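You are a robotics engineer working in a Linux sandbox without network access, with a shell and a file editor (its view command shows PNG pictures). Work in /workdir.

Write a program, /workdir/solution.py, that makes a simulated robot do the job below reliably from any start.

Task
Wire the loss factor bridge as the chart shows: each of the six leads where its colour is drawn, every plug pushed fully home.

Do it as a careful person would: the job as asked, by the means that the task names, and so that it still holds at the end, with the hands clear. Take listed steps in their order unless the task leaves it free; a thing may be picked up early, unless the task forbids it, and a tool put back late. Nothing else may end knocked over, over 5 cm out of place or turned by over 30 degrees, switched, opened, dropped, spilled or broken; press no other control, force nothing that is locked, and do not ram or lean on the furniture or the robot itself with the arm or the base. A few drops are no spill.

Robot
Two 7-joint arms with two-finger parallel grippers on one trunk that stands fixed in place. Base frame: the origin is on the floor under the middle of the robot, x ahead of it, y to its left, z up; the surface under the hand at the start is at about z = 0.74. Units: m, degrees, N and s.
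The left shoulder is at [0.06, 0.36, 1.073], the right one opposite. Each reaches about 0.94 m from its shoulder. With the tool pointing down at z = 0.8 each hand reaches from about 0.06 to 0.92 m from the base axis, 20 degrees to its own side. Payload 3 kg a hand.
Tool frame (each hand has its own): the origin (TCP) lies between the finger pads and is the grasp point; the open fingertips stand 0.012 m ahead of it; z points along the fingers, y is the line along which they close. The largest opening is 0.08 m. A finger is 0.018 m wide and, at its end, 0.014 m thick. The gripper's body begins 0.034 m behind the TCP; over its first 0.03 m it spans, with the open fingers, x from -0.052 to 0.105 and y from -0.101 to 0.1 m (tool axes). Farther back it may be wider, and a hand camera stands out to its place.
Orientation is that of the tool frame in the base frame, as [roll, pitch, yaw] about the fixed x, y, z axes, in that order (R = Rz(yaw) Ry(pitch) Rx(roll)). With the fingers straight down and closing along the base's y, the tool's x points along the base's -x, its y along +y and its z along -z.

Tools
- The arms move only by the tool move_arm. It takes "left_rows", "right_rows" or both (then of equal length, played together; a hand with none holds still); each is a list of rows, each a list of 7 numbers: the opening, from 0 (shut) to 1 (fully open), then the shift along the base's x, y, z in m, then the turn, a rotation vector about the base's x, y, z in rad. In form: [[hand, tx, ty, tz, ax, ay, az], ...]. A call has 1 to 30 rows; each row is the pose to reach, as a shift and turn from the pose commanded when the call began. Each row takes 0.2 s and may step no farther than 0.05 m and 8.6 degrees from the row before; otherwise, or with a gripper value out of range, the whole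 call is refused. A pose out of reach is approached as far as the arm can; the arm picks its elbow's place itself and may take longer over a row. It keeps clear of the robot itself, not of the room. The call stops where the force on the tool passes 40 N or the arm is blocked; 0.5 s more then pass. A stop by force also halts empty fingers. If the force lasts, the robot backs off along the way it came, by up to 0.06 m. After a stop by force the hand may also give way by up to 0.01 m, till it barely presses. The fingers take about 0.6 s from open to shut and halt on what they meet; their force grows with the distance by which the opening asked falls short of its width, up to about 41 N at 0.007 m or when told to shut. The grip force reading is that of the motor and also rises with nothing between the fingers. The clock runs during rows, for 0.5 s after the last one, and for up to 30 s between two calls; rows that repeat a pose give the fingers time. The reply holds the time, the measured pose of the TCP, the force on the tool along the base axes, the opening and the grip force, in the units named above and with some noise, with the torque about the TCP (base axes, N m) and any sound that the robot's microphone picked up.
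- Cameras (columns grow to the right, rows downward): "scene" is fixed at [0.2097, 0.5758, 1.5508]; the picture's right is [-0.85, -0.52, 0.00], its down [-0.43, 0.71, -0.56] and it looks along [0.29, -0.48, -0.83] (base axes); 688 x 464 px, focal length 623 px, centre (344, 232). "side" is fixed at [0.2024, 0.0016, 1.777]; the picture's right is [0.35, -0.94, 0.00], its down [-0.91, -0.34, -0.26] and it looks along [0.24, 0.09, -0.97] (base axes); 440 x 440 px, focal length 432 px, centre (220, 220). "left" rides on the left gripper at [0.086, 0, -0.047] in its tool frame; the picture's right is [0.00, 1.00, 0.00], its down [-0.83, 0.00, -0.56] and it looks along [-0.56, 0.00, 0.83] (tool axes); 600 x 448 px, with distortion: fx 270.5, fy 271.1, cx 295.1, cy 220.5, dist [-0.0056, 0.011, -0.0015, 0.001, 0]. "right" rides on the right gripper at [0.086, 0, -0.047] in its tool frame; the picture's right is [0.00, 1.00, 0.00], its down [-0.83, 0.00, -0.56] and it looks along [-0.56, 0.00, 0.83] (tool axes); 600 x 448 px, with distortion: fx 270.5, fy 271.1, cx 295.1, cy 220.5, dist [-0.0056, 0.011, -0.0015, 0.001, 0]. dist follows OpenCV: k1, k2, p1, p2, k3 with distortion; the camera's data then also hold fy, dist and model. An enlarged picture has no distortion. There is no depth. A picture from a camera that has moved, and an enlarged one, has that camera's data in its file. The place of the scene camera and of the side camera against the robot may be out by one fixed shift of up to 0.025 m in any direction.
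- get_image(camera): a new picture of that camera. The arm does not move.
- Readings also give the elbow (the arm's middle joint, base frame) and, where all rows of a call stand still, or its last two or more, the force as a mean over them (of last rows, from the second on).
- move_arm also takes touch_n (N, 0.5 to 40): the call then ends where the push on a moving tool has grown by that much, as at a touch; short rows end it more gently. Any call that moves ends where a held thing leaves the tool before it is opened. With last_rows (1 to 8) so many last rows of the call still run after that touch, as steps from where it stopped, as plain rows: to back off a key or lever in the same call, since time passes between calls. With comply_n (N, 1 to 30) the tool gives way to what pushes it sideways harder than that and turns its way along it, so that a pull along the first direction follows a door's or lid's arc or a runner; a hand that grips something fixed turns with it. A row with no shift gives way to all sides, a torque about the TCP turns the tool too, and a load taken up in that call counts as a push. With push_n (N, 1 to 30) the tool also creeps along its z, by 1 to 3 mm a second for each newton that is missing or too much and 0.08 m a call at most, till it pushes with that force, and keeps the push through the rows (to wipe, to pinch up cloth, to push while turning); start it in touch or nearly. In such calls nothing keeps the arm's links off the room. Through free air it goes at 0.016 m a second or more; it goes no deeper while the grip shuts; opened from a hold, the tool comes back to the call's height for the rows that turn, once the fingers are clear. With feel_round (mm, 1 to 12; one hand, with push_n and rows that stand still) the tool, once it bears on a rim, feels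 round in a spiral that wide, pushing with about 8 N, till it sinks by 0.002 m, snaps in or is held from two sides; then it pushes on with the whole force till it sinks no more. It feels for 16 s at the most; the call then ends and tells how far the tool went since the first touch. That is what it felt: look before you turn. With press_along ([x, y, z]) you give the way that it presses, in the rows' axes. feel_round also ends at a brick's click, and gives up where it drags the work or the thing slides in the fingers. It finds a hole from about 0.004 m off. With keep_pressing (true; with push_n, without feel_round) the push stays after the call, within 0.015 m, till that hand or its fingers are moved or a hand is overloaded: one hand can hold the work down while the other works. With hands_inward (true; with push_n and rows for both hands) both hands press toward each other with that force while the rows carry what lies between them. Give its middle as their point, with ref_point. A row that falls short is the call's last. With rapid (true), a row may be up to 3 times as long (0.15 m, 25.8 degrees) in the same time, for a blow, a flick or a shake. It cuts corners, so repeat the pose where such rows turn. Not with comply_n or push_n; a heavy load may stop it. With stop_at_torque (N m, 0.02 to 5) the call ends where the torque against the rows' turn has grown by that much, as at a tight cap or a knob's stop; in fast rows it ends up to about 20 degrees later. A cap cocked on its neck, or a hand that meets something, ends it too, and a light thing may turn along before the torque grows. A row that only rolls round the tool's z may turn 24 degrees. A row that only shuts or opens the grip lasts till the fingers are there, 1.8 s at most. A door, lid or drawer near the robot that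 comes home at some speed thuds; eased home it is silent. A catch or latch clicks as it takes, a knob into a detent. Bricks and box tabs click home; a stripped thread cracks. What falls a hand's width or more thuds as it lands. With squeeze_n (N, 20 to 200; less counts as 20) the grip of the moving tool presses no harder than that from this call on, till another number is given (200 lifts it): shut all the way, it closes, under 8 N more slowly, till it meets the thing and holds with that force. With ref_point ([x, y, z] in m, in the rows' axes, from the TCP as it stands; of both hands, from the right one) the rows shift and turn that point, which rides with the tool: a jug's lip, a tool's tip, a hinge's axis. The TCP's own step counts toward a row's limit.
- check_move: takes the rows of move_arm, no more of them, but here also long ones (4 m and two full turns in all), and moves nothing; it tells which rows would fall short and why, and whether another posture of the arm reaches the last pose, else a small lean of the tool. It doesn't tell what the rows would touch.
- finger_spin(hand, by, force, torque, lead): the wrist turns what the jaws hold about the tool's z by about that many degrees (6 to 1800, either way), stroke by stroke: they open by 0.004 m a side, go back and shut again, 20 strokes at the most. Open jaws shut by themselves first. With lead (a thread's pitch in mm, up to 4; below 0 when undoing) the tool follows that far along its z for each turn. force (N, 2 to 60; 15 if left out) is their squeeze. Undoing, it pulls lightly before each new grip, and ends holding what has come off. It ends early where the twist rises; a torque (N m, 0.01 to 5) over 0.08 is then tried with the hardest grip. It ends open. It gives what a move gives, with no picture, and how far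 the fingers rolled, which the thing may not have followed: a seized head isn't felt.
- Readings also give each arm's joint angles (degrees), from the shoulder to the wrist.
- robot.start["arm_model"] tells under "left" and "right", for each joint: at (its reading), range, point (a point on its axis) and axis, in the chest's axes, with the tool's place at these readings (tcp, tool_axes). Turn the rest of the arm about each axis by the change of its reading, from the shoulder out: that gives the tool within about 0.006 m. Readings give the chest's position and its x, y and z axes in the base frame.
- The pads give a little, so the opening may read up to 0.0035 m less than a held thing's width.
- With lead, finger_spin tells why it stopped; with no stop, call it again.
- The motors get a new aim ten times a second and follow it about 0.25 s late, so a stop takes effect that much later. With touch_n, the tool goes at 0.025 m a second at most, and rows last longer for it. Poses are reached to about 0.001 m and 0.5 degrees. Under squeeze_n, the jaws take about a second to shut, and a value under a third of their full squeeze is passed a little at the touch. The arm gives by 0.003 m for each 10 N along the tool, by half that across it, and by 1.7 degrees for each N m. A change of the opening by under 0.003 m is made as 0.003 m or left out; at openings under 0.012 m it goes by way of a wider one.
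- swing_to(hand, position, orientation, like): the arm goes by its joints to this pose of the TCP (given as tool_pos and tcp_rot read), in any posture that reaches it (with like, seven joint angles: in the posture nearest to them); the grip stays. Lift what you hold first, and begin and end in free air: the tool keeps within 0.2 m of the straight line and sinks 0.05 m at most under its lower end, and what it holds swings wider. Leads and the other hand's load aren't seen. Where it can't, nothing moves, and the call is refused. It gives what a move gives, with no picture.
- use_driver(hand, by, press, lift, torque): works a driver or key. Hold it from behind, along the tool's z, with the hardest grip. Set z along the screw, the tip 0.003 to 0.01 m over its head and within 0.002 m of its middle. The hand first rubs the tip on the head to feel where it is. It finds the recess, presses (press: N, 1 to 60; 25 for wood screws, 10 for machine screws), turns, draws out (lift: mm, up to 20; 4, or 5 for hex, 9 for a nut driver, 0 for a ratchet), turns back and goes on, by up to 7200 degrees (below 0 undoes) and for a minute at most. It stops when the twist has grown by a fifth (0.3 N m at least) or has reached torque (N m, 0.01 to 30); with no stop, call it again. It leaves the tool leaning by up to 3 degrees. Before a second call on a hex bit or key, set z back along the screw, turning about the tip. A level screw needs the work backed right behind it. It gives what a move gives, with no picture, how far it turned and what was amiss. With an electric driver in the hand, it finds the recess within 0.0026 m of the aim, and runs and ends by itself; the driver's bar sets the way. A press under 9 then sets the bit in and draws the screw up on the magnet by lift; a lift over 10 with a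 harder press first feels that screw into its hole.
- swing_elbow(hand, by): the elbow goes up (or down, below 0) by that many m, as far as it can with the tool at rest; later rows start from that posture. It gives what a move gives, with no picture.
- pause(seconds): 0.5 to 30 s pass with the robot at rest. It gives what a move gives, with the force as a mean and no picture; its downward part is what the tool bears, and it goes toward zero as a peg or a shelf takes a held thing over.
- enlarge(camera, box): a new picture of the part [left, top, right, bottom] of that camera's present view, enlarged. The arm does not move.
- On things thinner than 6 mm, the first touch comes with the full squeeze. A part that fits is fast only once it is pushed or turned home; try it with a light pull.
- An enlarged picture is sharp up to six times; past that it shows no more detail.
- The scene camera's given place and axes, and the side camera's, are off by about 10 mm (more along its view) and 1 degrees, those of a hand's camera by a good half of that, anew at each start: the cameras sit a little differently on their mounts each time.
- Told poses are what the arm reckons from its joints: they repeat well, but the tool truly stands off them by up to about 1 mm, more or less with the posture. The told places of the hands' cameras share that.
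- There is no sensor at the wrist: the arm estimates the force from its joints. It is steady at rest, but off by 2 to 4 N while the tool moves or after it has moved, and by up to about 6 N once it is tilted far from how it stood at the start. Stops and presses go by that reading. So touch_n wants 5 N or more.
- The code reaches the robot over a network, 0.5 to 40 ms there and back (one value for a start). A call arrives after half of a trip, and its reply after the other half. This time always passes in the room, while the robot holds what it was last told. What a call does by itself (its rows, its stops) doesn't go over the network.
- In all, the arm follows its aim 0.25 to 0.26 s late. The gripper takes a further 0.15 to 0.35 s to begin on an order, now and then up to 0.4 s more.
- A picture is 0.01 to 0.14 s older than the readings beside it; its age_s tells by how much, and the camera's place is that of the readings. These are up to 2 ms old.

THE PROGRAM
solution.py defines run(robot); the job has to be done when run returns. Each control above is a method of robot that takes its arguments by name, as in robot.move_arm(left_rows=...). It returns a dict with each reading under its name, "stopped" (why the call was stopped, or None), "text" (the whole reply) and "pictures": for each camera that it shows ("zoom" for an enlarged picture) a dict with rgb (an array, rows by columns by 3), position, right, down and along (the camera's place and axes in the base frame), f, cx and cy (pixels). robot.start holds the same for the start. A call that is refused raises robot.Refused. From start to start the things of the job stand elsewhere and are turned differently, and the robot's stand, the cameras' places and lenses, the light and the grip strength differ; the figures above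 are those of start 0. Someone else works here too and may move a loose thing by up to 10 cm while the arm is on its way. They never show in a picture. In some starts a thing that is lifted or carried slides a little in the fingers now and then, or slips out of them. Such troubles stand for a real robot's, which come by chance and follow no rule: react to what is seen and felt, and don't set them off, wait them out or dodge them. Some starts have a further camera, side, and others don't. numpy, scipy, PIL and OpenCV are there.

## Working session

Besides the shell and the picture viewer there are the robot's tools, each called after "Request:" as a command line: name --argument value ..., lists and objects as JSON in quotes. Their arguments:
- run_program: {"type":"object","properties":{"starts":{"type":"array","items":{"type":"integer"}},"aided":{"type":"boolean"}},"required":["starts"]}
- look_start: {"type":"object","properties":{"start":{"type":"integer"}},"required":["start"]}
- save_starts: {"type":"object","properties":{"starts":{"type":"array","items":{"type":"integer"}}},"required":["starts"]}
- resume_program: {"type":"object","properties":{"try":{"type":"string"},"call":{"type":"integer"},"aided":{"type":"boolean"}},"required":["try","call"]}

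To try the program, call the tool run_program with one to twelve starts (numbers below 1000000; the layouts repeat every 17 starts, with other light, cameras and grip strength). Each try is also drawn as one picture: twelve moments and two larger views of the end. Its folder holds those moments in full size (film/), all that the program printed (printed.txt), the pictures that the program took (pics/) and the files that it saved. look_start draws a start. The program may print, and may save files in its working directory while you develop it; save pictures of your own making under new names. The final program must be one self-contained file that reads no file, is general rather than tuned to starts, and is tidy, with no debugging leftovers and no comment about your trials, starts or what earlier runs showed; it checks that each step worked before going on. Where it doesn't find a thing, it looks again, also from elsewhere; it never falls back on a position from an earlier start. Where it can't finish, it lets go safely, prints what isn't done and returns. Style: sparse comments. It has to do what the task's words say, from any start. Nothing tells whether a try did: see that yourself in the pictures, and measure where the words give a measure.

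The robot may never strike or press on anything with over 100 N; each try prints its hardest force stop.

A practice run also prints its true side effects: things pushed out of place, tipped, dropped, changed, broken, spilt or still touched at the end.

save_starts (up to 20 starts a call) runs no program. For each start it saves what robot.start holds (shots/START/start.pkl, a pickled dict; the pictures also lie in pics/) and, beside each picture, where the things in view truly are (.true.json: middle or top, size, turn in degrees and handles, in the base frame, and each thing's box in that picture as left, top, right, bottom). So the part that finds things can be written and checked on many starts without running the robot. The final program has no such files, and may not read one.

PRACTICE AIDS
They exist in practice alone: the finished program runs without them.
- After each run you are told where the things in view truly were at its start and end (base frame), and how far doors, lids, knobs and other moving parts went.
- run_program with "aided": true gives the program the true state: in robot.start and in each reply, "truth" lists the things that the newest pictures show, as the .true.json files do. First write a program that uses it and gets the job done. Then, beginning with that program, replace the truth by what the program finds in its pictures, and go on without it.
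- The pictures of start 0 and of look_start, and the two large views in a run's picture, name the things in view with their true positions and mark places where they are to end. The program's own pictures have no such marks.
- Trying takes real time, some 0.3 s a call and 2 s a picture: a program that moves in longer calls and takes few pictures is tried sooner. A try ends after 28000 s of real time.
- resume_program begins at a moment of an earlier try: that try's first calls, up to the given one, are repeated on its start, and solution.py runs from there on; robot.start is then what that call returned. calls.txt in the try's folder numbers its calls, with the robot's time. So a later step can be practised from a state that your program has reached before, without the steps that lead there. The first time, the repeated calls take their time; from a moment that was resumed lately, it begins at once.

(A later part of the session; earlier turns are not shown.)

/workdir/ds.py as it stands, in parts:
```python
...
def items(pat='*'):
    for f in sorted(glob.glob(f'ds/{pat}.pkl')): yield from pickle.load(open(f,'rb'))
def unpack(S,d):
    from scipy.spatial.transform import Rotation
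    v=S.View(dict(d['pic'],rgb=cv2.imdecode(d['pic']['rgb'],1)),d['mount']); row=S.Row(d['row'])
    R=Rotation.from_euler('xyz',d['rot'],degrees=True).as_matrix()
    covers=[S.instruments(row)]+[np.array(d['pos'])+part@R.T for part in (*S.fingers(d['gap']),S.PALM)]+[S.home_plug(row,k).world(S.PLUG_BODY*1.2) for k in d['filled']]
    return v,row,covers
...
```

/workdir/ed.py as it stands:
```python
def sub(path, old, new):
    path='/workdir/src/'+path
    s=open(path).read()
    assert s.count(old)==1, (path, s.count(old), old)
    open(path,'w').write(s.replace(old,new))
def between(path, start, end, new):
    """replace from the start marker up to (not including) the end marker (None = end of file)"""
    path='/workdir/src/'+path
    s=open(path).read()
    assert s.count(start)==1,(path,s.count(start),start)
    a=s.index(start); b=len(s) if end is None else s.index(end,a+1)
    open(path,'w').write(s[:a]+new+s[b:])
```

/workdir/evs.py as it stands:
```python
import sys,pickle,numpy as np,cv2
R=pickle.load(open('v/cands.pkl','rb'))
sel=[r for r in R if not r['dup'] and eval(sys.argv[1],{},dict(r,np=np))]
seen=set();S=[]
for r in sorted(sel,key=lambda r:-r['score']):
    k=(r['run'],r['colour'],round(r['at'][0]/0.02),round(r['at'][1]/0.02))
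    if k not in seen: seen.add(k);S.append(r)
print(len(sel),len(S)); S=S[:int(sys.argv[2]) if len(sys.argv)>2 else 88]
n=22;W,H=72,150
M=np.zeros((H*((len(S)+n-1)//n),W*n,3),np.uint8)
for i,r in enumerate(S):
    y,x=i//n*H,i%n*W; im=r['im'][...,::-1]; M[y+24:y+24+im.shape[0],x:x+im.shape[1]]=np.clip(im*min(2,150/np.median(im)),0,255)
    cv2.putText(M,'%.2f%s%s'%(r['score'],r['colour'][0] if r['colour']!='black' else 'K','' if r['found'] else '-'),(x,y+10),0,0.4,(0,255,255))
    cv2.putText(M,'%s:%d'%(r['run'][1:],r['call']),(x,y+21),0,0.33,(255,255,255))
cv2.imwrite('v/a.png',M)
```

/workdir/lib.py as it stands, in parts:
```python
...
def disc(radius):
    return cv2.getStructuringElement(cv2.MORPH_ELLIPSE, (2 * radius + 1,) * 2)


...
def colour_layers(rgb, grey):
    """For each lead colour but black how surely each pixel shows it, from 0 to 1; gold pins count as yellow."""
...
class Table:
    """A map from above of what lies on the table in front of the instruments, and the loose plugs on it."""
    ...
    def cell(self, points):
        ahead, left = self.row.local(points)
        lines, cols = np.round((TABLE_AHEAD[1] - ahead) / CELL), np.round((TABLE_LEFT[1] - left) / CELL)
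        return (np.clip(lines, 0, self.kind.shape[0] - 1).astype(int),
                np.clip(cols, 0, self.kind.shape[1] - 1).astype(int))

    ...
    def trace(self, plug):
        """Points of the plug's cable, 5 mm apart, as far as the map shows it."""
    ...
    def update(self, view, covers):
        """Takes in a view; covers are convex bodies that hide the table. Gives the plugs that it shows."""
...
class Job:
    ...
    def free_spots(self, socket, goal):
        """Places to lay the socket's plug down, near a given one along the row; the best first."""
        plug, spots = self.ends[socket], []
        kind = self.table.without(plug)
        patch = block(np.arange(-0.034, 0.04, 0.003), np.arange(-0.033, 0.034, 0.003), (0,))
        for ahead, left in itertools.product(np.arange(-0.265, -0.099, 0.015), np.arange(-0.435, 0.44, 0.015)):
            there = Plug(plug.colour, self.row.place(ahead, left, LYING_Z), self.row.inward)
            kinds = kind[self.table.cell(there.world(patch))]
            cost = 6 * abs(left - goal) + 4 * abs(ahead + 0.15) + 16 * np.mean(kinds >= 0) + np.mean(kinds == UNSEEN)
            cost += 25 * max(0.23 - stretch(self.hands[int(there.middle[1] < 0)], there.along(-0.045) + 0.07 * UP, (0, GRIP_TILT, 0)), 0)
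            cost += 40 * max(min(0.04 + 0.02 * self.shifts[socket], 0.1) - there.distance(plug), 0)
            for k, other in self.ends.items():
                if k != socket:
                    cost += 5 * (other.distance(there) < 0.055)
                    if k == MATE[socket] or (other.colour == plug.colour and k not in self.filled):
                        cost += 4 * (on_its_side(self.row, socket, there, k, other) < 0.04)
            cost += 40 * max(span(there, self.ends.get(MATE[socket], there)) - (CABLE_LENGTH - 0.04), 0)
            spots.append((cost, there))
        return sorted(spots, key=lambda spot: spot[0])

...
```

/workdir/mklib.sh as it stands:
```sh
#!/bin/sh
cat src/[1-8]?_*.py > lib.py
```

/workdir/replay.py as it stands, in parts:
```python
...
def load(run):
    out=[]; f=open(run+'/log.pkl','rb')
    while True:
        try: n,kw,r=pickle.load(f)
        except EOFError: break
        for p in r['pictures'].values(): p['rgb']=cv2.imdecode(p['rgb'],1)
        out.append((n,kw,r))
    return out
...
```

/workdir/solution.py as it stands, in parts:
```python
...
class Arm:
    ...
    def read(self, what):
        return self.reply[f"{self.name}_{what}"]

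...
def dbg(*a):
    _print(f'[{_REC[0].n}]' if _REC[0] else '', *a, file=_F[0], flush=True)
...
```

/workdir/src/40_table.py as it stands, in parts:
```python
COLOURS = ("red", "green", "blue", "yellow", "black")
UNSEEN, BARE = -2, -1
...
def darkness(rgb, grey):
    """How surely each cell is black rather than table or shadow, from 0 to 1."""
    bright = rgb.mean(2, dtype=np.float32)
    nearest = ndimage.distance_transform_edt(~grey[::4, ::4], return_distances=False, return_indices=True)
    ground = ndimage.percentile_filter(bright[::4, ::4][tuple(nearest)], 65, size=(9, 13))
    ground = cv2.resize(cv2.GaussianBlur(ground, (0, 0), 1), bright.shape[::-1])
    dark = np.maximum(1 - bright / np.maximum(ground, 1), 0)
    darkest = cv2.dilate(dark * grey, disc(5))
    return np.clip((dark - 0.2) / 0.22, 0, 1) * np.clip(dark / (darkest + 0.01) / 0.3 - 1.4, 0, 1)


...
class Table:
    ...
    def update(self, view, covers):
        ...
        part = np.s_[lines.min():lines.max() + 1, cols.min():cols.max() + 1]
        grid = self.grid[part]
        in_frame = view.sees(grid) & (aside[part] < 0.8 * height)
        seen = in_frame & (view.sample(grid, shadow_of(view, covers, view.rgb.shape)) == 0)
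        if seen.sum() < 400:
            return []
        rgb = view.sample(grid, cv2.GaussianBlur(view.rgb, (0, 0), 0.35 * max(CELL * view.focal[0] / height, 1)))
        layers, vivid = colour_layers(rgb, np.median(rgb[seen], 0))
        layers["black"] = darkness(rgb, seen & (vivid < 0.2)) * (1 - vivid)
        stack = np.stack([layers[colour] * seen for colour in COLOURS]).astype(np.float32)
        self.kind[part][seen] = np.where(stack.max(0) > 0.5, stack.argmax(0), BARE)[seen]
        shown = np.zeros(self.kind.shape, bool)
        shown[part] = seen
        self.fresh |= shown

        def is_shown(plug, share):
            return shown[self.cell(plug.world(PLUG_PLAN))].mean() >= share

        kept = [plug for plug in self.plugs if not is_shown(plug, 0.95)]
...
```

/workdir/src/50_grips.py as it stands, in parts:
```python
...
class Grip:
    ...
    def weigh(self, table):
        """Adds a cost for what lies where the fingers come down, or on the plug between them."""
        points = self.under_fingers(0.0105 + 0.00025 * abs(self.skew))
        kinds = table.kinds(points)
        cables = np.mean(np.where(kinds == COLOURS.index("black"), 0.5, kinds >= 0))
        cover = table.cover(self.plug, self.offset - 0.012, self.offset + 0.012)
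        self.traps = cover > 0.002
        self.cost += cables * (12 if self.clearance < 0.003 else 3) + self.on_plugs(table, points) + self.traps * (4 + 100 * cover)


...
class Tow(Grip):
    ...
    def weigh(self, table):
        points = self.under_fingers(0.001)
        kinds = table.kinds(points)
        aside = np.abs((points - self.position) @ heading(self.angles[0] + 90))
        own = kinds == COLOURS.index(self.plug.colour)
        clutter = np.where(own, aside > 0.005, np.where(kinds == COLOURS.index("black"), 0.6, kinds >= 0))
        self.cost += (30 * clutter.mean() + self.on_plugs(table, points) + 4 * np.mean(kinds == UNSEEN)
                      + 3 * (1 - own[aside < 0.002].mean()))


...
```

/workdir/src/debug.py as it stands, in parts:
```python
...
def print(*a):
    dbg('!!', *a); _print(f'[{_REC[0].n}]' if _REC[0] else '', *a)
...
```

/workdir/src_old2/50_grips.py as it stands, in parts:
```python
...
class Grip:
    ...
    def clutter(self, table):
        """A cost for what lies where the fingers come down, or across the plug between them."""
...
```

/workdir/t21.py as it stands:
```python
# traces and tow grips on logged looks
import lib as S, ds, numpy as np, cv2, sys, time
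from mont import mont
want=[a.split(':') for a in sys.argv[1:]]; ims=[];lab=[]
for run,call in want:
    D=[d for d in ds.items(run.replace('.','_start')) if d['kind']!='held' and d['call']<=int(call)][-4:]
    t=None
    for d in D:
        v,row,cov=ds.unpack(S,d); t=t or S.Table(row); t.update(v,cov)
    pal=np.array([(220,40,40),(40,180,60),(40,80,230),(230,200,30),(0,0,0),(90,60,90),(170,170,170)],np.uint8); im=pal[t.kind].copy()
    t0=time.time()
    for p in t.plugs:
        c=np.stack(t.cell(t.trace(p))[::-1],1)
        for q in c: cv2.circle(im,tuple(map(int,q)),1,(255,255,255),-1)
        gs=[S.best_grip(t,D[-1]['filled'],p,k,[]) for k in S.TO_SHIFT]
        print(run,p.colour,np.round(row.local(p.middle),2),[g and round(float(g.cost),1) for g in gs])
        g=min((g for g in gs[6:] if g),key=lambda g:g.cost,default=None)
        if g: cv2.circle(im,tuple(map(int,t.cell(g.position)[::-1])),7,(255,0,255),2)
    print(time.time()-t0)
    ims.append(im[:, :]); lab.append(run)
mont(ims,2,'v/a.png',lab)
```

View /workdir/v/a.png

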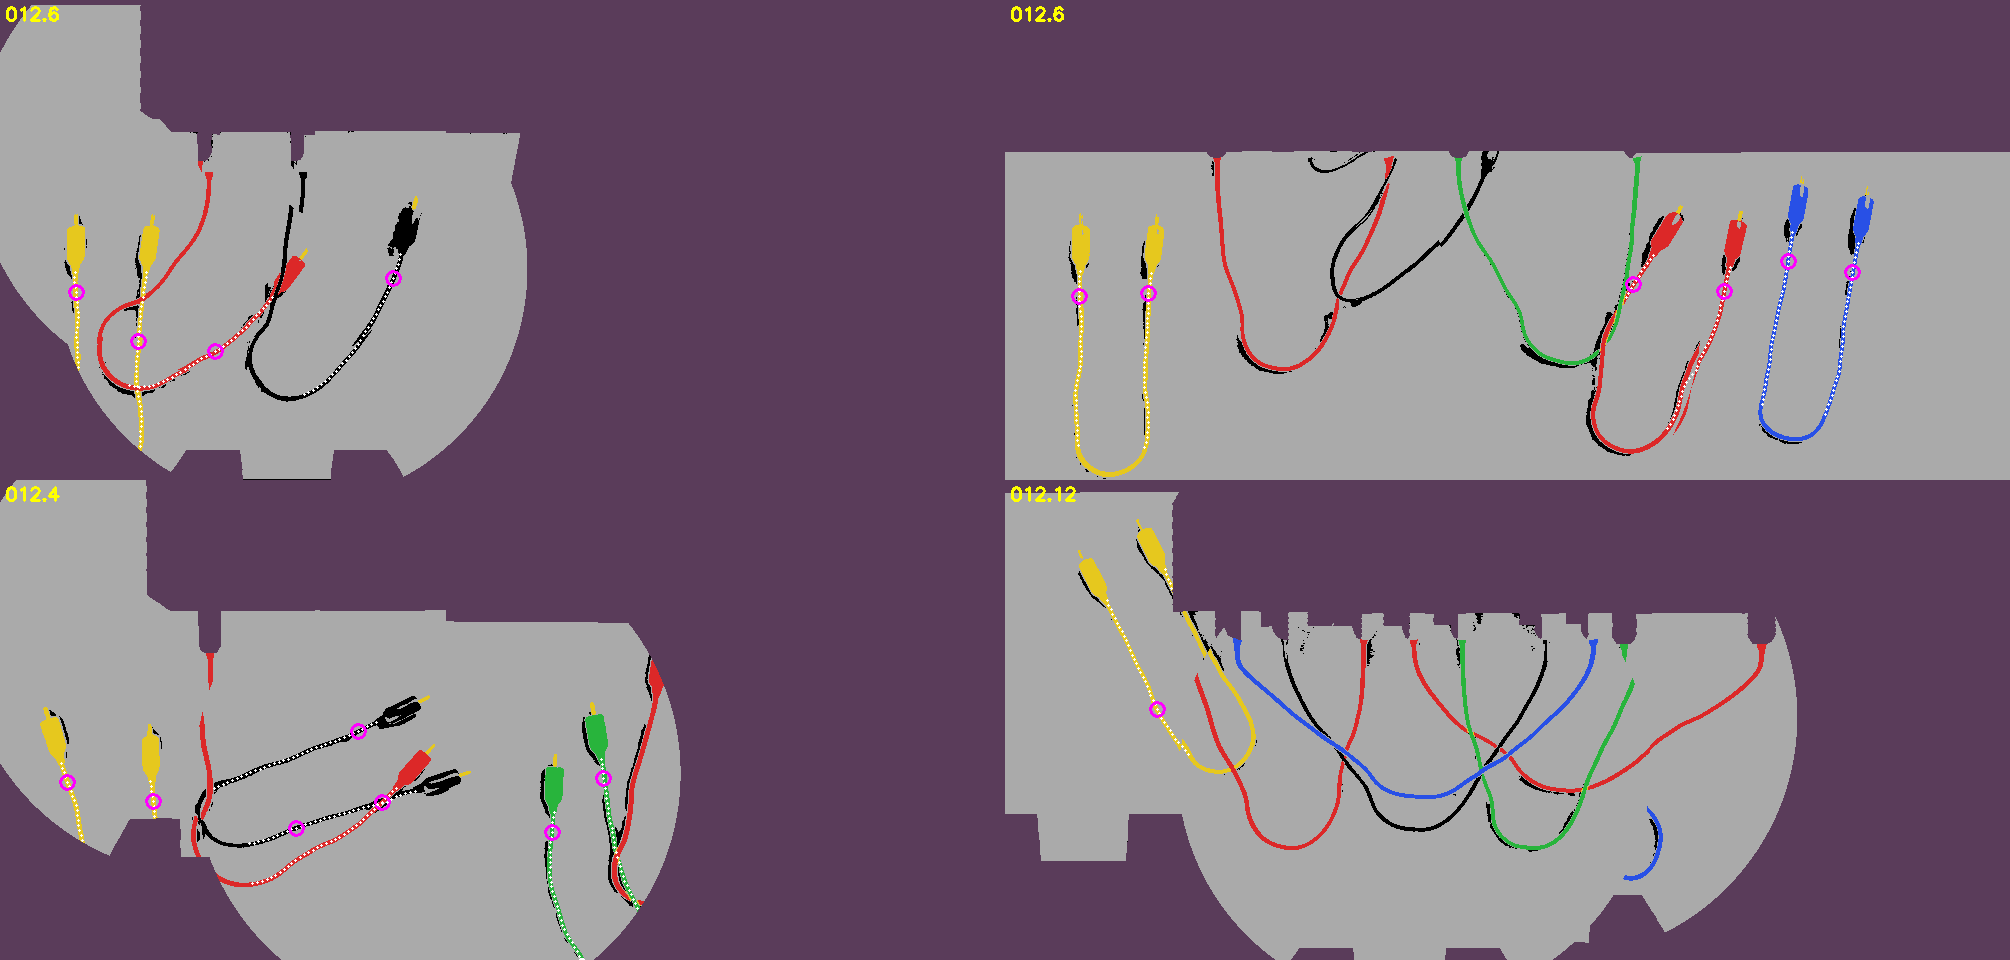

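```bash
cd /workdir && cat > t22.py <<'EOF'
import lib as S, ds, numpy as np, cv2, collections
from scipy import ndimage
R=collections.defaultdict(lambda:([],[],[],[]))
T={}
for d in ds.items():
    if d['kind']!='look' or d['call']>130: continue
    v,row,cov=ds.unpack(S,d); t=T.get(d['run']) or S.Table(row); T[d['run']]=t; t.plugs=[]
    found=t.update(v,cov); rgb,stack,seen,part=t.debug
    _,vivid=S.colour_layers(rgb,np.median(rgb[seen],0)); grey=seen&(vivid<0.2)
    bright = rgb.mean(2, dtype=np.float32)
    nearest = ndimage.distance_transform_edt(~grey[::4, ::4], return_distances=False, return_indices=True)
    ground = ndimage.percentile_filter(bright[::4, ::4][tuple(nearest)], 65, size=(9, 13))
    ground = cv2.resize(cv2.GaussianBlur(ground, (0, 0), 1), bright.shape[::-1])
    D=np.zeros(t.kind.shape,np.float32); D[part]=cv2.dilate(np.maximum(1-bright/np.maximum(ground,1),0)*grey,S.disc(3))
    for p in found:
        if p.score<1.2: continue
        c=t.trace(p)[2:]; 
        if not len(c): continue
        k=p.colour=='black'
        if k: R[d['run']][0].extend(D[t.cell(c)]); R[d['run']][2].append(D[t.cell(p.middle)])
        else:
            R[d['run']][1].extend(np.maximum(D[t.cell(c+0.003*p.across)],D[t.cell(c-0.003*p.across)])); R[d['run']][3].append(max(D[t.cell(p.middle+s*0.01*p.across)] for s in(1,-1)))
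for k,v in R.items(): print(k,*[np.round(np.percentile(x,[10,50,90]),2) if len(x) else None for x in v])
EOF
python t22.py
```

```text
011.0 [0.   0.68 0.78] [0.   0.29 0.41] [0.58 0.61 0.65] [0.39 0.49 0.61]
011.13 [0.65 0.7  0.74] [0.   0.29 0.39] [0.55 0.6  0.66] [0.35 0.47 0.6 ]
011.14 [0.68 0.72 0.77] [0.18 0.26 0.36] [0.48 0.55 0.59] [0.36 0.42 0.63]
012.10 [0.   0.73 0.82] [0.   0.28 0.4 ] [0.56 0.6  0.61] [0.36 0.44 0.58]
012.12 [0.   0.75 0.81] [0.18 0.29 0.39] [0.64 0.67 0.74] [0.27 0.46 0.63]
012.14 [0.67 0.72 0.76] [0.2  0.27 0.35] [0.49 0.55 0.58] [0.36 0.45 0.57]
012.4 [0.61 0.71 0.75] [0.   0.26 0.42] [0.55 0.57 0.61] [0.32 0.41 0.59]
012.6 [0.   0.79 0.83] [0.18 0.33 0.48] [0.49 0.61 0.64] [0.24 0.42 0.64]
012.9 [0.35 0.78 0.82] [0.19 0.31 0.47] [0.56 0.61 0.66] [0.32 0.44 0.64]
```

```bash
cd /workdir && cat > e1.py <<'EOF'
from ed import *
sub('40_table.py','"""How surely each cell is black rather than table or shadow, from 0 to 1."""','"""How much darker than the table round it each cell is, from 0 to 1; shadows beside darker things are left out."""')
sub('40_table.py','''    darkest = cv2.dilate(dark * grey, disc(5))
    return np.clip((dark - 0.2) / 0.22, 0, 1) * np.clip(dark / (darkest + 0.01) / 0.3 - 1.4, 0, 1)
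''','''    return dark * np.clip(dark / (cv2.dilate(dark * grey, disc(5)) + 0.01) / 0.2 - 2.0, 0, 1)
''')
sub('40_table.py','''        layers["black"] = darkness(rgb, seen & (vivid < 0.2)) * (1 - vivid)
''','''        dark = darkness(rgb, seen & (vivid < 0.2)) * (1 - vivid)
        layers["black"] = np.clip((dark - 0.2) / 0.22, 0, 1)
''')
sub('40_table.py','np.where(stack.max(0) > 0.5, stack.argmax(0), BARE)','np.where((stack[:4].max(0) > 0.5) | (dark > 0.5), stack.argmax(0), BARE)')
sub('50_grips.py','np.mean(np.where(kinds == COLOURS.index("black"), 0.5, kinds >= 0))','np.mean(kinds >= 0)')
sub('50_grips.py','''        clutter = np.where(own, aside > 0.005, np.where(kinds == COLOURS.index("black"), 0.6, kinds >= 0))
        self.cost += (30 * clutter.mean() + self''','''        clutter = np.where(own, aside > 0.005, kinds >= 0)
        self.cost += (70 * clutter.mean() + self''')
EOF
python e1.py && ./mklib.sh && OMP_NUM_THREADS=1 python ev.py && python evs.py "score<1.2 and found" 44 && cp v/a.png v/b.png && python t20.py; python t21.py 012.6:335 012.6:828 012.4:380 012.9:197 | grep -E "red|black"; python -c "
import cv2,numpy as np
a=cv2.imread('v/a.png');b=cv2.imread('v/b.png');a=cv2.resize(a,(b.shape[1],a.shape[0]*b.shape[1]//a.shape[1]),interpolation=cv2.INTER_AREA);cv2.imwrite('v/a.png',np.vstack([a,b]))"
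```

```text
1626 75.90885996818542
red [  0   0   0   0   7   3  16 420]
green [  0   0   0   0   0   2   5 241]
blue [  0   0   0   0   1   2   9 206]
yellow [  0   0   0   0   0   2   4 296]
black [11  9  5  8  9 50 76 99]
33 18
012.4 384 red off 0.011 hover 0.000 all 0.000 shut 0.003
012.6 339 red off -0.005 hover 0.013 all 0.023 shut 0.000
012.9 201 black off 0.011 hover 0.000 all 0.000 shut 0.003
012.6 red [-0.14  0.21] [1.4, 2.1, 2.7, 4.4, 5.0, 5.6, 4.0, 3.7, 4.0, 6.9, 6.6, 6.9]
012.6 black [-0.1   0.09] [0.2, 0.9, 1.5, 4.0, 3.9, 4.5, 2.8, 2.5, 2.8, 5.8, 5.5, 5.8]
012.6 red [-0.1  -0.17] [0.0, 0.7, 1.2, None, None, 5.1, 9.3, 9.0, 9.3, 12.7, 12.1, 12.4]
012.6 red [-0.11 -0.24] [0.0, 0.7, 1.2, 3.0, 3.6, 4.2, 2.8, 2.5, 2.8, 5.8, 5.5, 5.8]
012.4 red [-0.16  0.08] [11.6, 12.2, 12.8, 15.7, 16.3, 16.9, 4.5, 4.2, 4.5, 7.4, 7.1, 7.4]
012.4 black [-0.1   0.09] [0.0, 0.7, 1.2, 6.2, 6.4, 5.7, 3.1, 2.8, 3.1, 6.1, 5.7, 6.0]
012.4 black [-0.17  0.05] [1.7, 2.4, 3.0, 6.8, 7.5, 8.1, 4.6, 4.3, 4.6, 7.6, 7.3, 7.6]
012.9 black [-0.09  0.06] [11.5, 12.2, 17.1, None, None, None, 2.9, 2.6, 2.9, 6.6, 6.1, 6.4]
012.9 black [-0.12  0.04] [9.1, 9.8, 10.3, 10.1, 10.8, 11.4, 2.8, 2.5, 2.8, 6.1, 5.6, 5.8]
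```

View /workdir/v/a.png

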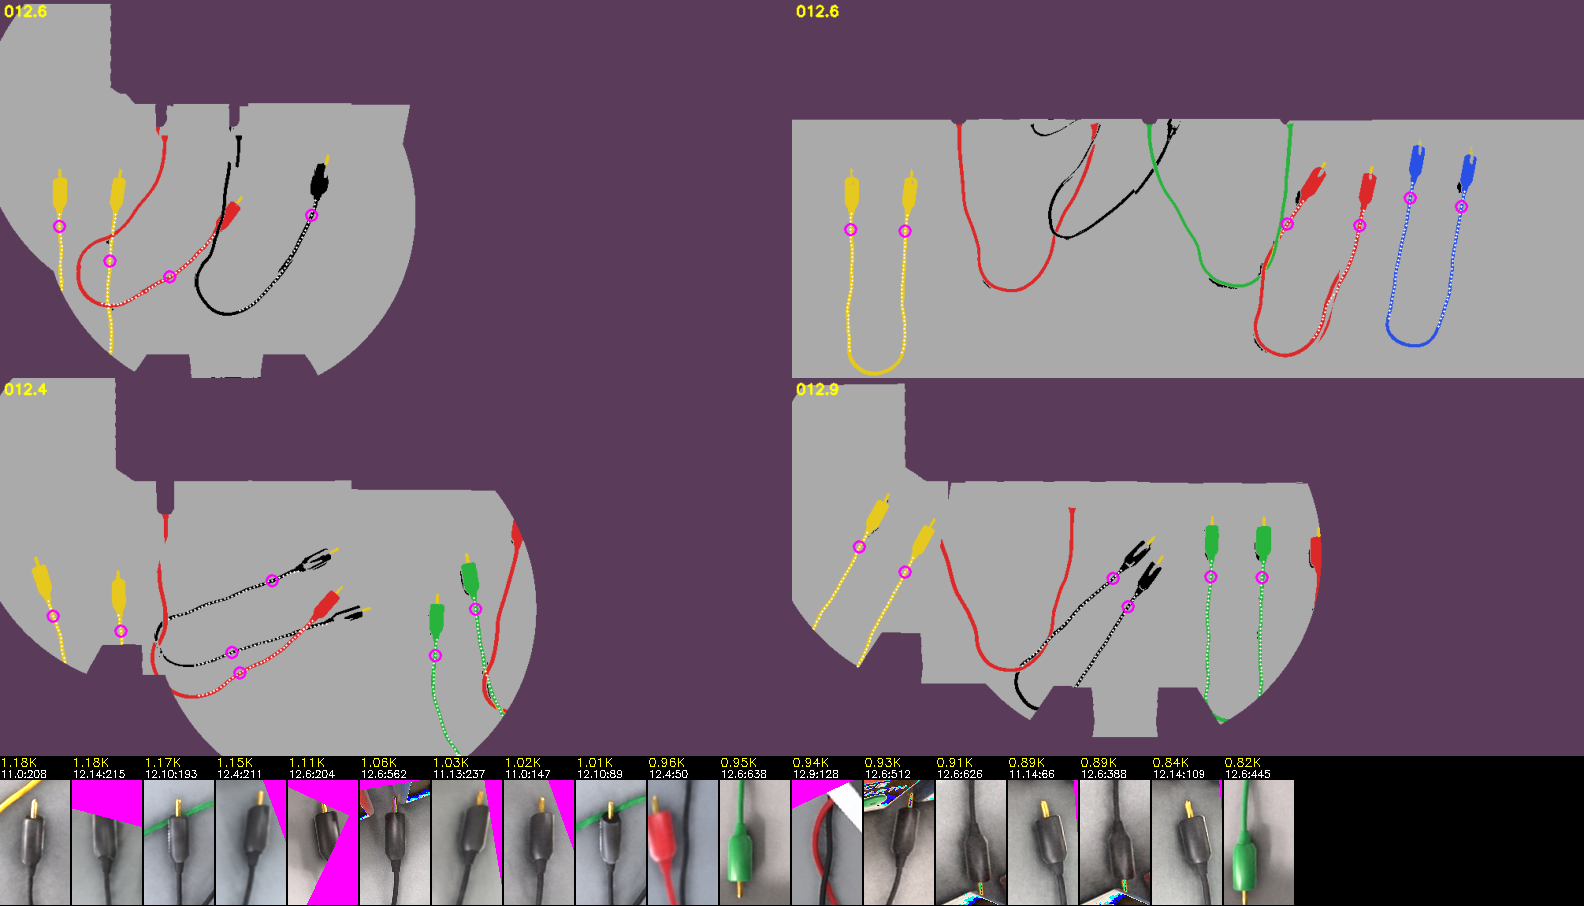

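```bash
cd /workdir && cat > e1.py <<'EOF'
from ed import *
sub('40_table.py','shadows beside darker things are left out.','shadows beside darker things count less.')
sub('40_table.py','/ 0.2 - 2.0, 0, 1)','/ 0.5 - 0.2, 0.72, 1)')
EOF
python e1.py && ./mklib.sh && OMP_NUM_THREADS=1 python ev.py && python - <<'EOF'
import pickle,numpy as np
R=pickle.load(open('v/cands.pkl','rb'))
print(sorted((round(r['score'],2),r['run'],r['call']) for r in R if r['found'] and r['score']<1.12))
EOF
```

```text
1633 71.20047974586487
red [  0   0   0   0   7   3  16 420]
green [  0   0   0   0   0   2   5 241]
blue [  0   0   0   0   1   2   9 206]
yellow [  0   0   0   0   0   2   4 296]
black [14 12  7  8  8 54 82 90]
[(0.8, '012.6', 500), (0.81, '011.14', 115), (0.81, '012.14', 155), (0.81, '012.6', 524), (0.81, '012.6', 544), (0.82, '012.6', 413), (0.82, '012.6', 445), (0.82, '012.6', 650), (0.83, '011.14', 22), (0.83, '012.4', 103), (0.85, '012.6', 425), (0.85, '012.6', 661), (0.86, '012.14', 84), (0.89, '012.4', 93), (0.9, '012.4', 195), (0.91, '012.14', 109), (0.91, '012.6', 388), (0.91, '012.6', 487), (0.93, '012.4', 185), (0.93, '012.6', 650), (0.94, '012.6', 626), (0.95, '011.14', 66), (0.95, '012.6', 683), (0.96, '012.6', 638), (0.98, '012.6', 512), (0.99, '012.4', 50), (1.02, '011.0', 147), (1.03, '012.10', 181), (1.04, '011.13', 237), (1.05, '012.10', 89), (1.05, '012.9', 128), (1.07, '012.6', 562), (1.08, '012.10', 23)]
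```

```bash
cd /workdir && cat > e1.py <<'EOF'
from ed import *
sub('40_table.py','shadows beside darker things count less.','shadows beside darker things are left out.')
sub('40_table.py','/ 0.5 - 0.2, 0.72, 1)','/ 0.2 - 2.0, 0, 1)')
EOF
python e1.py && ./mklib.sh && ./build.sh && cat > sm.py <<'EOF'
import sys,re,glob
# short summary of dbg logs: sm.py 012 [start]
for f in sorted(glob.glob(f'runs/{sys.argv[1]}_start{sys.argv[2] if len(sys.argv)>2 else "*"}/dbg.txt')):
    out=[]
    for l in open(f):
        m=re.match(r'\[(\d+)\] +(.*)',l)
        if not m: continue
        n,t=m.groups()
        if g:=re.match(r'PLUG \w+ \[ *(\S+) +(\S+) *\] (\S+) -> (\d+) (\w)',t): out.append(f'{n}:P{g[4]}{g[5]}'+(f'({g[3]}°)' if abs(int(g[3]))>60 else ''))
        elif g:=re.match(r'(SHIFT|PULL) (\d+) \w+ \[ *(\S+) +(\S+) *\] (\S+) -> \[ *(\S+) +(\S+) *\] (\w)',t):
            c=lambda v:round(float(v)*100)
            out.append(f'{n}:{"T" if g[1]=="PULL" else "S"}{g[2]}{g[8]}({c(g[3])},{c(g[4])},{g[5]}°>{c(g[6])},{c(g[7])})')
        elif t.startswith('search'): out.append('s')
        elif t.startswith('!!') and 'filled' not in t: out.append(f'[{n}{t[1:90].strip()}]')
        elif t.startswith('!! filled'): out.append('N=%d'%len(re.findall(r'\d+',t)))
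        elif t.startswith(('cannot come','lost posture','REFUSED','LIFT')): out.append(f'{n}:<{t[:17]}>')
        elif g:=re.match(r"grip \('(\w+)', (\S+), (\S+), (\S+), .*(True|False), (\S+)\)",t):
            if float(g[6])>3.2 or g[2]!='0': out.append(f'<{g[2]}/{g[3]}/{g[4]} c{float(g[6]):.0f}{"t" if g[5]=="True" else ""}>')
        elif g:=re.match(r'gap (\S+)',t):
            if not 0.0138<float(g[1])<0.0155: out.append(f'<gap{float(g[1])*1000:.1f}>')
        elif t.startswith('real'): out.append(t)
    o=[]
    for x in out:
        if o and o[-1][0]==x: o[-1][1]+=1
        else: o.append([x,1])
    print(f.split('/')[1],' '.join(x+(f'x{k}' if k>1 else '') for x,k in o)[:1500])
EOF
python -c "import ast;ast.parse(open('solution.py').read())"
```

```text
(no output)
```

Request:
run_program --starts '[4,6,9,10,12,5,7,15]'

```text
start 4: the program ran to its end; ended at 1242 s after 993 calls; force stops 0; side effects: none; picture: runs/013_start4/film.png
truly, at the start (base frame, m): yellow test lead middle [0.504, 0.42, 0.743]; yellow test plug middle [0.646, 0.438, 0.748], turned -96.0 degrees; yellow test plug middle [0.639, 0.373, 0.748], turned -96.0 degrees; red test lead middle [0.407, 0.169, 0.743]; red test plug middle [0.551, 0.191, 0.748], turned -94.0 degrees; red test plug middle [0.541, 0.124, 0.748], turned -89.0 degrees; black test lead middle [0.51, 0.148, 0.744]; black test plug middle [0.653, 0.14, 0.748], turned -106.0 degrees; black test plug middle [0.634, 0.077, 0.748], turned -99.0 degrees; green test lead middle [0.474, -0.021, 0.744]; green test plug middle [0.618, 0.021, 0.748], turned -86.0 degrees; green test plug middle [0.607, -0.035, 0.748], turned -78.0 degrees; red test lead middle [0.525, -0.107, 0.744]; red test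 plug middle [0.672, -0.1, 0.748], turned -99.0 degrees; red test plug middle [0.652, -0.163, 0.748], turned -92.0 degrees; blue test lead middle [0.425, -0.154, 0.743]
truly, at the end (base frame, m): yellow test lead middle [0.575, -0.157, 0.759]; yellow test plug middle [0.71, -0.093, 0.781], turned -91.0 degrees; yellow test plug middle [0.71, -0.22, 0.78], turned -90.0 degrees; red test lead middle [0.588, 0.233, 0.76]; red test plug middle [0.71, 0.352, 0.78], turned -89.0 degrees; red test plug middle [0.711, 0.197, 0.78], turned -90.0 degrees; black test lead middle [0.589, 0.169, 0.756]; black test plug middle [0.71, 0.268, 0.78], turned -90.0 degrees; black test plug middle [0.71, 0.033, 0.78], turned -91.0 degrees; green test lead middle [0.578, 0.031, 0.755]; green test plug middle [0.711, 0.109, 0.78], turned -90.0 degrees; green test plug middle [0.71, -0.051, 0.78], turned -90.0 degrees; red test lead middle [0.603, -0.007, 0.758]; red test plug middle [0.71, 0.153, 0.78], turned -89.0 degrees; red test plug middle [0.711, -0.174, 0.78], turned -91.0 degrees; blue test lead middle [0.6, 0.148, 0.763]
[761] the yellow plug slipped out of the left hand
[993] filled [0, 1, 2, 3, 4, 5, 6, 7, 8, 9, 10, 11]

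start 6: the program ran to its end; ended at 1193 s after 969 calls; force stops 0; side effects: none; picture: runs/013_start6/film.png
truly, at the start (base frame, m): yellow test lead middle [0.328, 0.258, 0.743]; yellow test plug middle [0.471, 0.256, 0.748], turned -104.0 degrees; yellow test plug middle [0.455, 0.193, 0.748], turned -103.0 degrees; red test lead middle [0.396, 0.159, 0.743]; red test plug middle [0.539, 0.168, 0.748], turned -99.0 degrees; red test plug middle [0.528, 0.103, 0.748], turned -100.0 degrees; black test lead middle [0.438, -0.052, 0.743]; black test plug middle [0.552, 0.034, 0.748], turned -66.0 degrees; black test plug middle [0.579, -0.026, 0.748], turned -66.0 degrees; green test lead middle [0.406, -0.202, 0.744]; green test plug middle [0.537, -0.143, 0.748], turned -79.0 degrees; green test plug middle [0.548, -0.206, 0.748], turned -80.0 degrees; red test lead middle [0.385, -0.263, 0.744]; red test plug middle [0.527, -0.252, 0.748], turned -98.0 degrees; red test plug middle [0.519, -0.318, 0.748], turned -99.0 degrees; blue test lead middle [0.411, -0.389, 0.743]
truly, at the end (base frame, m): yellow test lead middle [0.475, -0.308, 0.758]; yellow test plug middle [0.611, -0.243, 0.78], turned -91.0 degrees; yellow test plug middle [0.61, -0.37, 0.78], turned -90.0 degrees; red test lead middle [0.476, 0.124, 0.757]; red test plug middle [0.61, 0.202, 0.78], turned -90.0 degrees; red test plug middle [0.61, 0.047, 0.78], turned -90.0 degrees; black test lead middle [0.524, -0.018, 0.772]; black test plug middle [0.61, 0.118, 0.78], turned -90.0 degrees; black test plug middle [0.61, -0.117, 0.78], turned -90.0 degrees; green test lead middle [0.494, -0.13, 0.763]; green test plug middle [0.61, -0.041, 0.78], turned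 90.0 degrees; green test plug middle [0.611, -0.201, 0.78], turned 89.0 degrees; red test lead middle [0.503, -0.159, 0.761]; red test plug middle [0.611, 0.003, 0.78], turned -89.0 degrees; red test plug middle [0.61, -0.324, 0.78], turned -91.0 degrees; blue test lead middle [0.501, -0.009, 0.763]
[292] the right arm did not get through: stopped in row 1 (right hand): the force on the tool changed by as much as was asked; the commanded pose now lies on the row's line, as far along as the tool got
[969] filled [0, 1, 2, 3, 4, 5, 6, 7, 8, 9, 10, 11]

start 9: the program ran to its end; ended at 1141 s after 891 calls; force stops 0; side effects: none; picture: runs/013_start9/film.png
truly, at the start (base frame, m): yellow test lead middle [0.447, 0.439, 0.743]; yellow test plug middle [0.585, 0.401, 0.748], turned -119.0 degrees; yellow test plug middle [0.553, 0.343, 0.748], turned -119.0 degrees; red test lead middle [0.436, 0.174, 0.745]; red test plug middle [0.544, 0.257, 0.748], turned -71.0 degrees; red test plug middle [0.582, 0.204, 0.748], turned -66.0 degrees; black test lead middle [0.441, 0.125, 0.744]; black test plug middle [0.577, 0.077, 0.748], turned -120.0 degrees; black test plug middle [0.545, 0.029, 0.748], turned -118.0 degrees; green test lead middle [0.413, -0.053, 0.743]; green test plug middle [0.553, -0.022, 0.748], turned -91.0 degrees; green test plug middle [0.552, -0.088, 0.748], turned -91.0 degrees; red test lead middle [0.4, -0.191, 0.743]; red test plug middle [0.539, -0.158, 0.748], turned -90.0 degrees; red test plug middle [0.539, -0.224, 0.748], turned -90.0 degrees; blue test lead middle [0.484, -0.312, 0.743]
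truly, at the end (base frame, m): yellow test lead middle [0.475, -0.207, 0.757]; yellow test plug middle [0.609, -0.143, 0.78], turned -90.0 degrees; yellow test plug middle [0.61, -0.27, 0.78], turned -90.0 degrees; red test lead middle [0.48, 0.209, 0.756]; red test plug middle [0.611, 0.302, 0.78], turned -90.0 degrees; red test plug middle [0.61, 0.147, 0.78], turned -90.0 degrees; black test lead middle [0.52, 0.117, 0.762]; black test plug middle [0.61, 0.218, 0.78], turned -90.0 degrees; black test plug middle [0.61, -0.017, 0.78], turned -90.0 degrees; green test lead middle [0.477, -0.018, 0.755]; green test plug middle [0.61, 0.059, 0.78], turned -90.0 degrees; green test plug middle [0.61, -0.101, 0.78], turned -90.0 degrees; red test lead middle [0.503, -0.06, 0.761]; red test plug middle [0.61, 0.103, 0.78], turned -89.0 degrees; red test plug middle [0.611, -0.224, 0.78], turned -90.0 degrees; blue test lead middle [0.5, 0.102, 0.762]
[891] filled [0, 1, 2, 3, 4, 5, 6, 7, 8, 9, 10, 11]

start 10: the program ran to its end; ended at 1461 s after 1199 calls; force stops 2, the hardest at 45 N; side effects: none; picture: runs/013_start10/film.png
truly, at the start (base frame, m): yellow test lead middle [0.38, 0.196, 0.743]; yellow test plug middle [0.504, 0.268, 0.748], turned -73.0 degrees; yellow test plug middle [0.522, 0.204, 0.748], turned -72.0 degrees; red test lead middle [0.486, 0.215, 0.744]; red test plug middle [0.628, 0.215, 0.748], turned -104.0 degrees; red test plug middle [0.614, 0.15, 0.748], turned -104.0 degrees; black test lead middle [0.351, -0.026, 0.743]; black test plug middle [0.468, 0.032, 0.75], turned 126.0 degrees; black test plug middle [0.492, -0.021, 0.748], turned 86.0 degrees; green test lead middle [0.504, 0.064, 0.743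]; green test plug middle [0.638, 0.015, 0.748], turned -123.0 degrees; green test plug middle [0.602, -0.04, 0.748], turned -123.0 degrees; red test lead middle [0.425, -0.149, 0.743]; red test plug middle [0.568, -0.158, 0.748], turned -106.0 degrees; red test plug middle [0.549, -0.221, 0.748], turned -106.0 degrees; blue test lead middle [0.52, -0.39, 0.743]
truly, at the end (base frame, m): yellow test lead middle [0.599, -0.102, 0.783]; yellow test plug middle [0.51, -0.121, 0.75], turned -6.0 degrees; yellow test plug middle [0.66, -0.269, 0.78], turned -92.0 degrees; red test lead middle [0.612, 0.13, 0.784]; red test plug middle [0.661, 0.301, 0.78], turned -88.0 degrees; red test plug middle [0.66, 0.147, 0.78], turned -89.0 degrees; black test lead middle [0.59, 0.101, 0.768]; black test plug middle [0.66, 0.218, 0.78], turned 91.0 degrees; black test plug middle [0.66, -0.017, 0.78], turned 90.0 degrees; green test lead middle [0.528, -0.02, 0.754]; green test plug middle [0.66, 0.059, 0.78], turned -90.0 degrees; green test plug middle [0.66, -0.101, 0.78], turned -90.0 degrees; red test lead middle [0.553, -0.057, 0.758]; red test plug middle [0.66, 0.103, 0.78], turned -89.0 degrees; red test plug middle [0.661, -0.224, 0.779], turned -91.0 degrees; blue test lead middle [0.585, 0.083, 0.772]
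[132] the left arm did not get through: out of reach
[685] the blue plug has slid too far in the fingers
[897] the right arm did not get through: stopped in row 4 (right hand): the force on the tool changed by as much as was asked; the commanded pose now lies on the row's line, as far along as the tool got
[922] the right arm did not get through: stopped in row 3 (right hand): the force on the tool changed by as much as was asked; the commanded pose now lies on the row's line, as far along as the tool got
[973] the yellow plug does not sit well in the fingers
[1013] the right arm did not get through: stopped in row 4 (right hand): the force on the tool changed by as much as was asked; the commanded pose now lies on the row's line, as far along as the tool got
[1036] the yellow plug slipped out of the right hand
[1063] the yellow plug slipped out of the right hand
[1088] the yellow plug slipped out of the right hand
[1116] the yellow plug slipped out of the right hand
[1140] the yellow plug slipped out of the right hand
[1167] the yellow plug slipped out of the right hand
[1191] the yellow plug slipped out of the right hand
[1199] filled [0, 1, 2, 3, 4, 5, 6, 7, 8, 10, 11]

start 12: the program ran to its end; ended at 1145 s after 897 calls; force stops 0; side effects: none; picture: runs/013_start12/film.png
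truly, at the start (base frame, m): yellow test lead middle [0.503, 0.28, 0.743]; yellow test plug middle [0.611, 0.374, 0.748], turned -62.0 degrees; yellow test plug middle [0.642, 0.315, 0.748], turned -62.0 degrees; red test lead middle [0.394, 0.121, 0.743]; red test plug middle [0.533, 0.159, 0.748], turned -88.0 degrees; red test plug middle [0.535, 0.093, 0.748], turned -88.0 degrees; black test lead middle [0.262, -0.036, 0.743]; black test plug middle [0.413, -0.023, 0.748], turned -98.0 degrees; black test plug middle [0.385, -0.089, 0.748], turned -93.0 degrees; green test lead middle [0.338, -0.085, 0.743]; green test plug middle [0.482, -0.079, 0.748], turned -100.0 degrees; green test plug middle [0.469, -0.143, 0.748], turned -102.0 degrees; red test lead middle [0.356, -0.205, 0.743]; red test plug middle [0.498, -0.186, 0.748], turned -96.0 degrees; red test plug middle [0.492, -0.252, 0.748], turned -96.0 degrees; blue test lead middle [0.402, -0.502, 0.743]
truly, at the end (base frame, m): yellow test lead middle [0.424, -0.256, 0.758]; yellow test plug middle [0.56, -0.192, 0.78], turned -91.0 degrees; yellow test plug middle [0.56, -0.32, 0.78], turned -90.0 degrees; red test lead middle [0.427, 0.168, 0.756]; red test plug middle [0.56, 0.252, 0.78], turned -90.0 degrees; red test plug middle [0.561, 0.097, 0.78], turned -90.0 degrees; black test lead middle [0.434, 0.05, 0.757]; black test plug middle [0.56, 0.168, 0.78], turned -90.0 degrees; black test plug middle [0.56, -0.067, 0.78], turned -90.0 degrees; green test lead middle [0.429, -0.06, 0.754]; green test plug middle [0.56, 0.009, 0.78], turned -90.0 degrees; green test plug middle [0.56, -0.151, 0.78], turned -90.0 degrees; red test lead middle [0.453, -0.11, 0.76]; red test plug middle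 [0.56, 0.053, 0.78], turned -89.0 degrees; red test plug middle [0.56, -0.274, 0.78], turned -91.0 degrees; blue test lead middle [0.452, 0.047, 0.761]
[897] filled [0, 1, 2, 3, 4, 5, 6, 7, 8, 9, 10, 11]

start 5: the program ran to its end; ended at 1072 s after 863 calls; force stops 0; side effects: none; picture: runs/013_start5/film.png
truly, at the start (base frame, m): yellow test lead middle [0.403, 0.393, 0.743]; yellow test plug middle [0.546, 0.399, 0.748], turned -101.0 degrees; yellow test plug middle [0.533, 0.335, 0.748], turned -101.0 degrees; red test lead middle [0.496, 0.256, 0.743]; red test plug middle [0.637, 0.281, 0.748], turned -93.0 degrees; red test plug middle [0.634, 0.215, 0.748], turned -93.0 degrees; black test lead middle [0.41, 0.097, 0.743]; black test plug middle [0.545, 0.145, 0.748], turned -84.0 degrees; black test plug middle [0.553, 0.08, 0.748], turned -84.0 degrees; green test lead middle [0.42, -0.023, 0.743]; green test plug middle [0.555, 0.025, 0.748], turned -84.0 degrees; green test plug middle [0.562, -0.04, 0.748], turned -84.0 degrees; red test lead middle [0.418, -0.185, 0.743]; red test plug middle [0.53, -0.096, 0.748], turned -64.0 degrees; red test plug middle [0.558, -0.155, 0.748], turned -66.0 degrees; blue test lead middle [0.565, -0.252, 0.743]
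truly, at the end (base frame, m): yellow test lead middle [0.525, -0.158, 0.757]; yellow test plug middle [0.661, -0.094, 0.78], turned -88.0 degrees; yellow test plug middle [0.66, -0.22, 0.78], turned -90.0 degrees; red test lead middle [0.526, 0.276, 0.756]; red test plug middle [0.66, 0.352, 0.78], turned -90.0 degrees; red test plug middle [0.66, 0.197, 0.78], turned -90.0 degrees; black test lead middle [0.535, 0.15, 0.756]; black test plug middle [0.661, 0.268, 0.78], turned -90.0 degrees; black test plug middle [0.66, 0.033, 0.78], turned -90.0 degrees; green test lead middle [0.528, 0.026, 0.755]; green test plug middle [0.66, 0.109, 0.78], turned -90.0 degrees; green test plug middle [0.661, -0.051, 0.78], turned -90.0 degrees; red test lead middle [0.553, -0.009, 0.761]; red test plug middle [0.661, 0.153, 0.78], turned -89.0 degrees; red test plug middle [0.659, -0.174, 0.78], turned -90.0 degrees; blue test lead middle [0.55, 0.147, 0.761]
[863] filled [0, 1, 2, 3, 4, 5, 6, 7, 8, 9, 10, 11]

start 7: the program ran to its end; ended at 1088 s after 861 calls; force stops 0; side effects: none; picture: runs/013_start7/film.png
truly, at the start (base frame, m): yellow test lead middle [0.477, 0.39, 0.743]; yellow test plug middle [0.616, 0.424, 0.748], turned -90.0 degrees; yellow test plug middle [0.616, 0.358, 0.748], turned -90.0 degrees; red test lead middle [0.441, 0.17, 0.745]; red test plug middle [0.544, 0.271, 0.748], turned -55.0 degrees; red test plug middle [0.579, 0.208, 0.748], turned -64.0 degrees; black test lead middle [0.463, 0.107, 0.743]; black test plug middle [0.616, 0.146, 0.748], turned -78.0 degrees; black test plug middle [0.584, 0.079, 0.748], turned -78.0 degrees; green test lead middle [0.49, 0.009, 0.743]; green test plug middle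 [0.631, 0.027, 0.748], turned -88.0 degrees; green test plug middle [0.626, -0.038, 0.748], turned -97.0 degrees; red test lead middle [0.454, -0.145, 0.743]; red test plug middle [0.595, -0.119, 0.748], turned -93.0 degrees; red test plug middle [0.592, -0.185, 0.748], turned -93.0 degrees; blue test lead middle [0.554, -0.298, 0.743]
truly, at the end (base frame, m): yellow test lead middle [0.525, -0.158, 0.758]; yellow test plug middle [0.661, -0.093, 0.78], turned -89.0 degrees; yellow test plug middle [0.661, -0.22, 0.78], turned -90.0 degrees; red test lead middle [0.526, 0.276, 0.756]; red test plug middle [0.66, 0.352, 0.78], turned -90.0 degrees; red test plug middle [0.66, 0.197, 0.78], turned -90.0 degrees; black test lead middle [0.535, 0.15, 0.756]; black test plug middle [0.66, 0.268, 0.78], turned -90.0 degrees; black test plug middle [0.66, 0.033, 0.78], turned -90.0 degrees; green test lead middle [0.527, 0.029, 0.755]; green test plug middle [0.66, 0.109, 0.78], turned -90.0 degrees; green test plug middle [0.66, -0.051, 0.78], turned -90.0 degrees; red test lead middle [0.553, -0.009, 0.76]; red test plug middle [0.661, 0.153, 0.78], turned -89.0 degrees; red test plug middle [0.659, -0.174, 0.78], turned -91.0 degrees; blue test lead middle [0.551, 0.148, 0.761]
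[861] filled [0, 1, 2, 3, 4, 5, 6, 7, 8, 9, 10, 11]

start 15: the program ran to its end; ended at 1149 s after 918 calls; force stops 4, the hardest at 58 N; side effects: none; picture: runs/013_start15/film.png
truly, at the start (base frame, m): yellow test lead middle [0.285, 0.208, 0.74]; yellow test plug middle [0.424, 0.237, 0.748], turned -92.0 degrees; yellow test plug middle [0.423, 0.171, 0.748], turned -92.0 degrees; red test lead middle [0.441, 0.174, 0.743]; red test plug middle [0.575, 0.226, 0.748], turned -82.0 degrees; red test plug middle [0.584, 0.16, 0.748], turned -82.0 degrees; black test lead middle [0.318, -0.012, 0.743]; black test plug middle [0.46, -0.032, 0.748], turned -111.0 degrees; black test plug middle [0.436, -0.094, 0.748], turned -111.0 degrees; green test lead middle [0.426, -0.104, 0.743]; green test plug middle [0.553, -0.038, 0.748], turned -76.0 degrees; green test plug middle [0.569, -0.102, 0.748], turned -76.0 degrees; red test lead middle [0.415, -0.199, 0.743]; red test plug middle [0.556, -0.173, 0.748], turned -92.0 degrees; red test plug middle [0.553, -0.239, 0.748], turned -92.0 degrees; blue test lead middle [0.39, -0.337, 0.743]
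truly, at the end (base frame, m): yellow test lead middle [0.534, -0.18, 0.77]; yellow test plug middle [0.61, -0.193, 0.78], turned 89.0 degrees; yellow test plug middle [0.61, -0.319, 0.78], turned 88.0 degrees; red test lead middle [0.477, 0.177, 0.756]; red test plug middle [0.611, 0.252, 0.78], turned -90.0 degrees; red test plug middle [0.61, 0.097, 0.78], turned -90.0 degrees; black test lead middle [0.496, 0.014, 0.759]; black test plug middle [0.609, 0.168, 0.78], turned -89.0 degrees; black test plug middle [0.611, -0.067, 0.78], turned -90.0 degrees; green test lead middle [0.478, -0.066, 0.754]; green test plug middle [0.61, 0.009, 0.78], turned -90.0 degrees; green test plug middle [0.61, -0.151, 0.78], turned -90.0 degrees; red test lead middle [0.523, -0.114, 0.768]; red test plug middle [0.61, 0.053, 0.78], turned -89.0 degrees; red test plug middle [0.61, -0.274, 0.78], turned -90.0 degrees; blue test lead middle [0.508, 0.028, 0.763]
[77] the left arm did not get through: out of reach
[435] the right arm did not get through: stopped in row 2 (right hand): the force on the tool changed by as much as was asked; the commanded pose now lies on the row's line, as far along as the tool got
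[638] the right arm did not get through: stopped in row 2 (right hand): the force on the tool changed by as much as was asked; the commanded pose now lies on the row's line, as far along as the tool got
[715] the yellow lead was not gripped well
[732] the right arm did not get through: stopped in row 2 (right hand): the force on the tool changed by as much as was asked; the commanded pose now lies on the row's line, as far along as the tool got
[801] the right arm did not get through: stopped in row 2 (right hand): the force on the tool changed by as much as was asked; the commanded pose now lies on the row's line, as far along as the tool got
[918] filled [0, 1, 2, 3, 4, 5, 6, 7, 8, 9, 10, 11]
```

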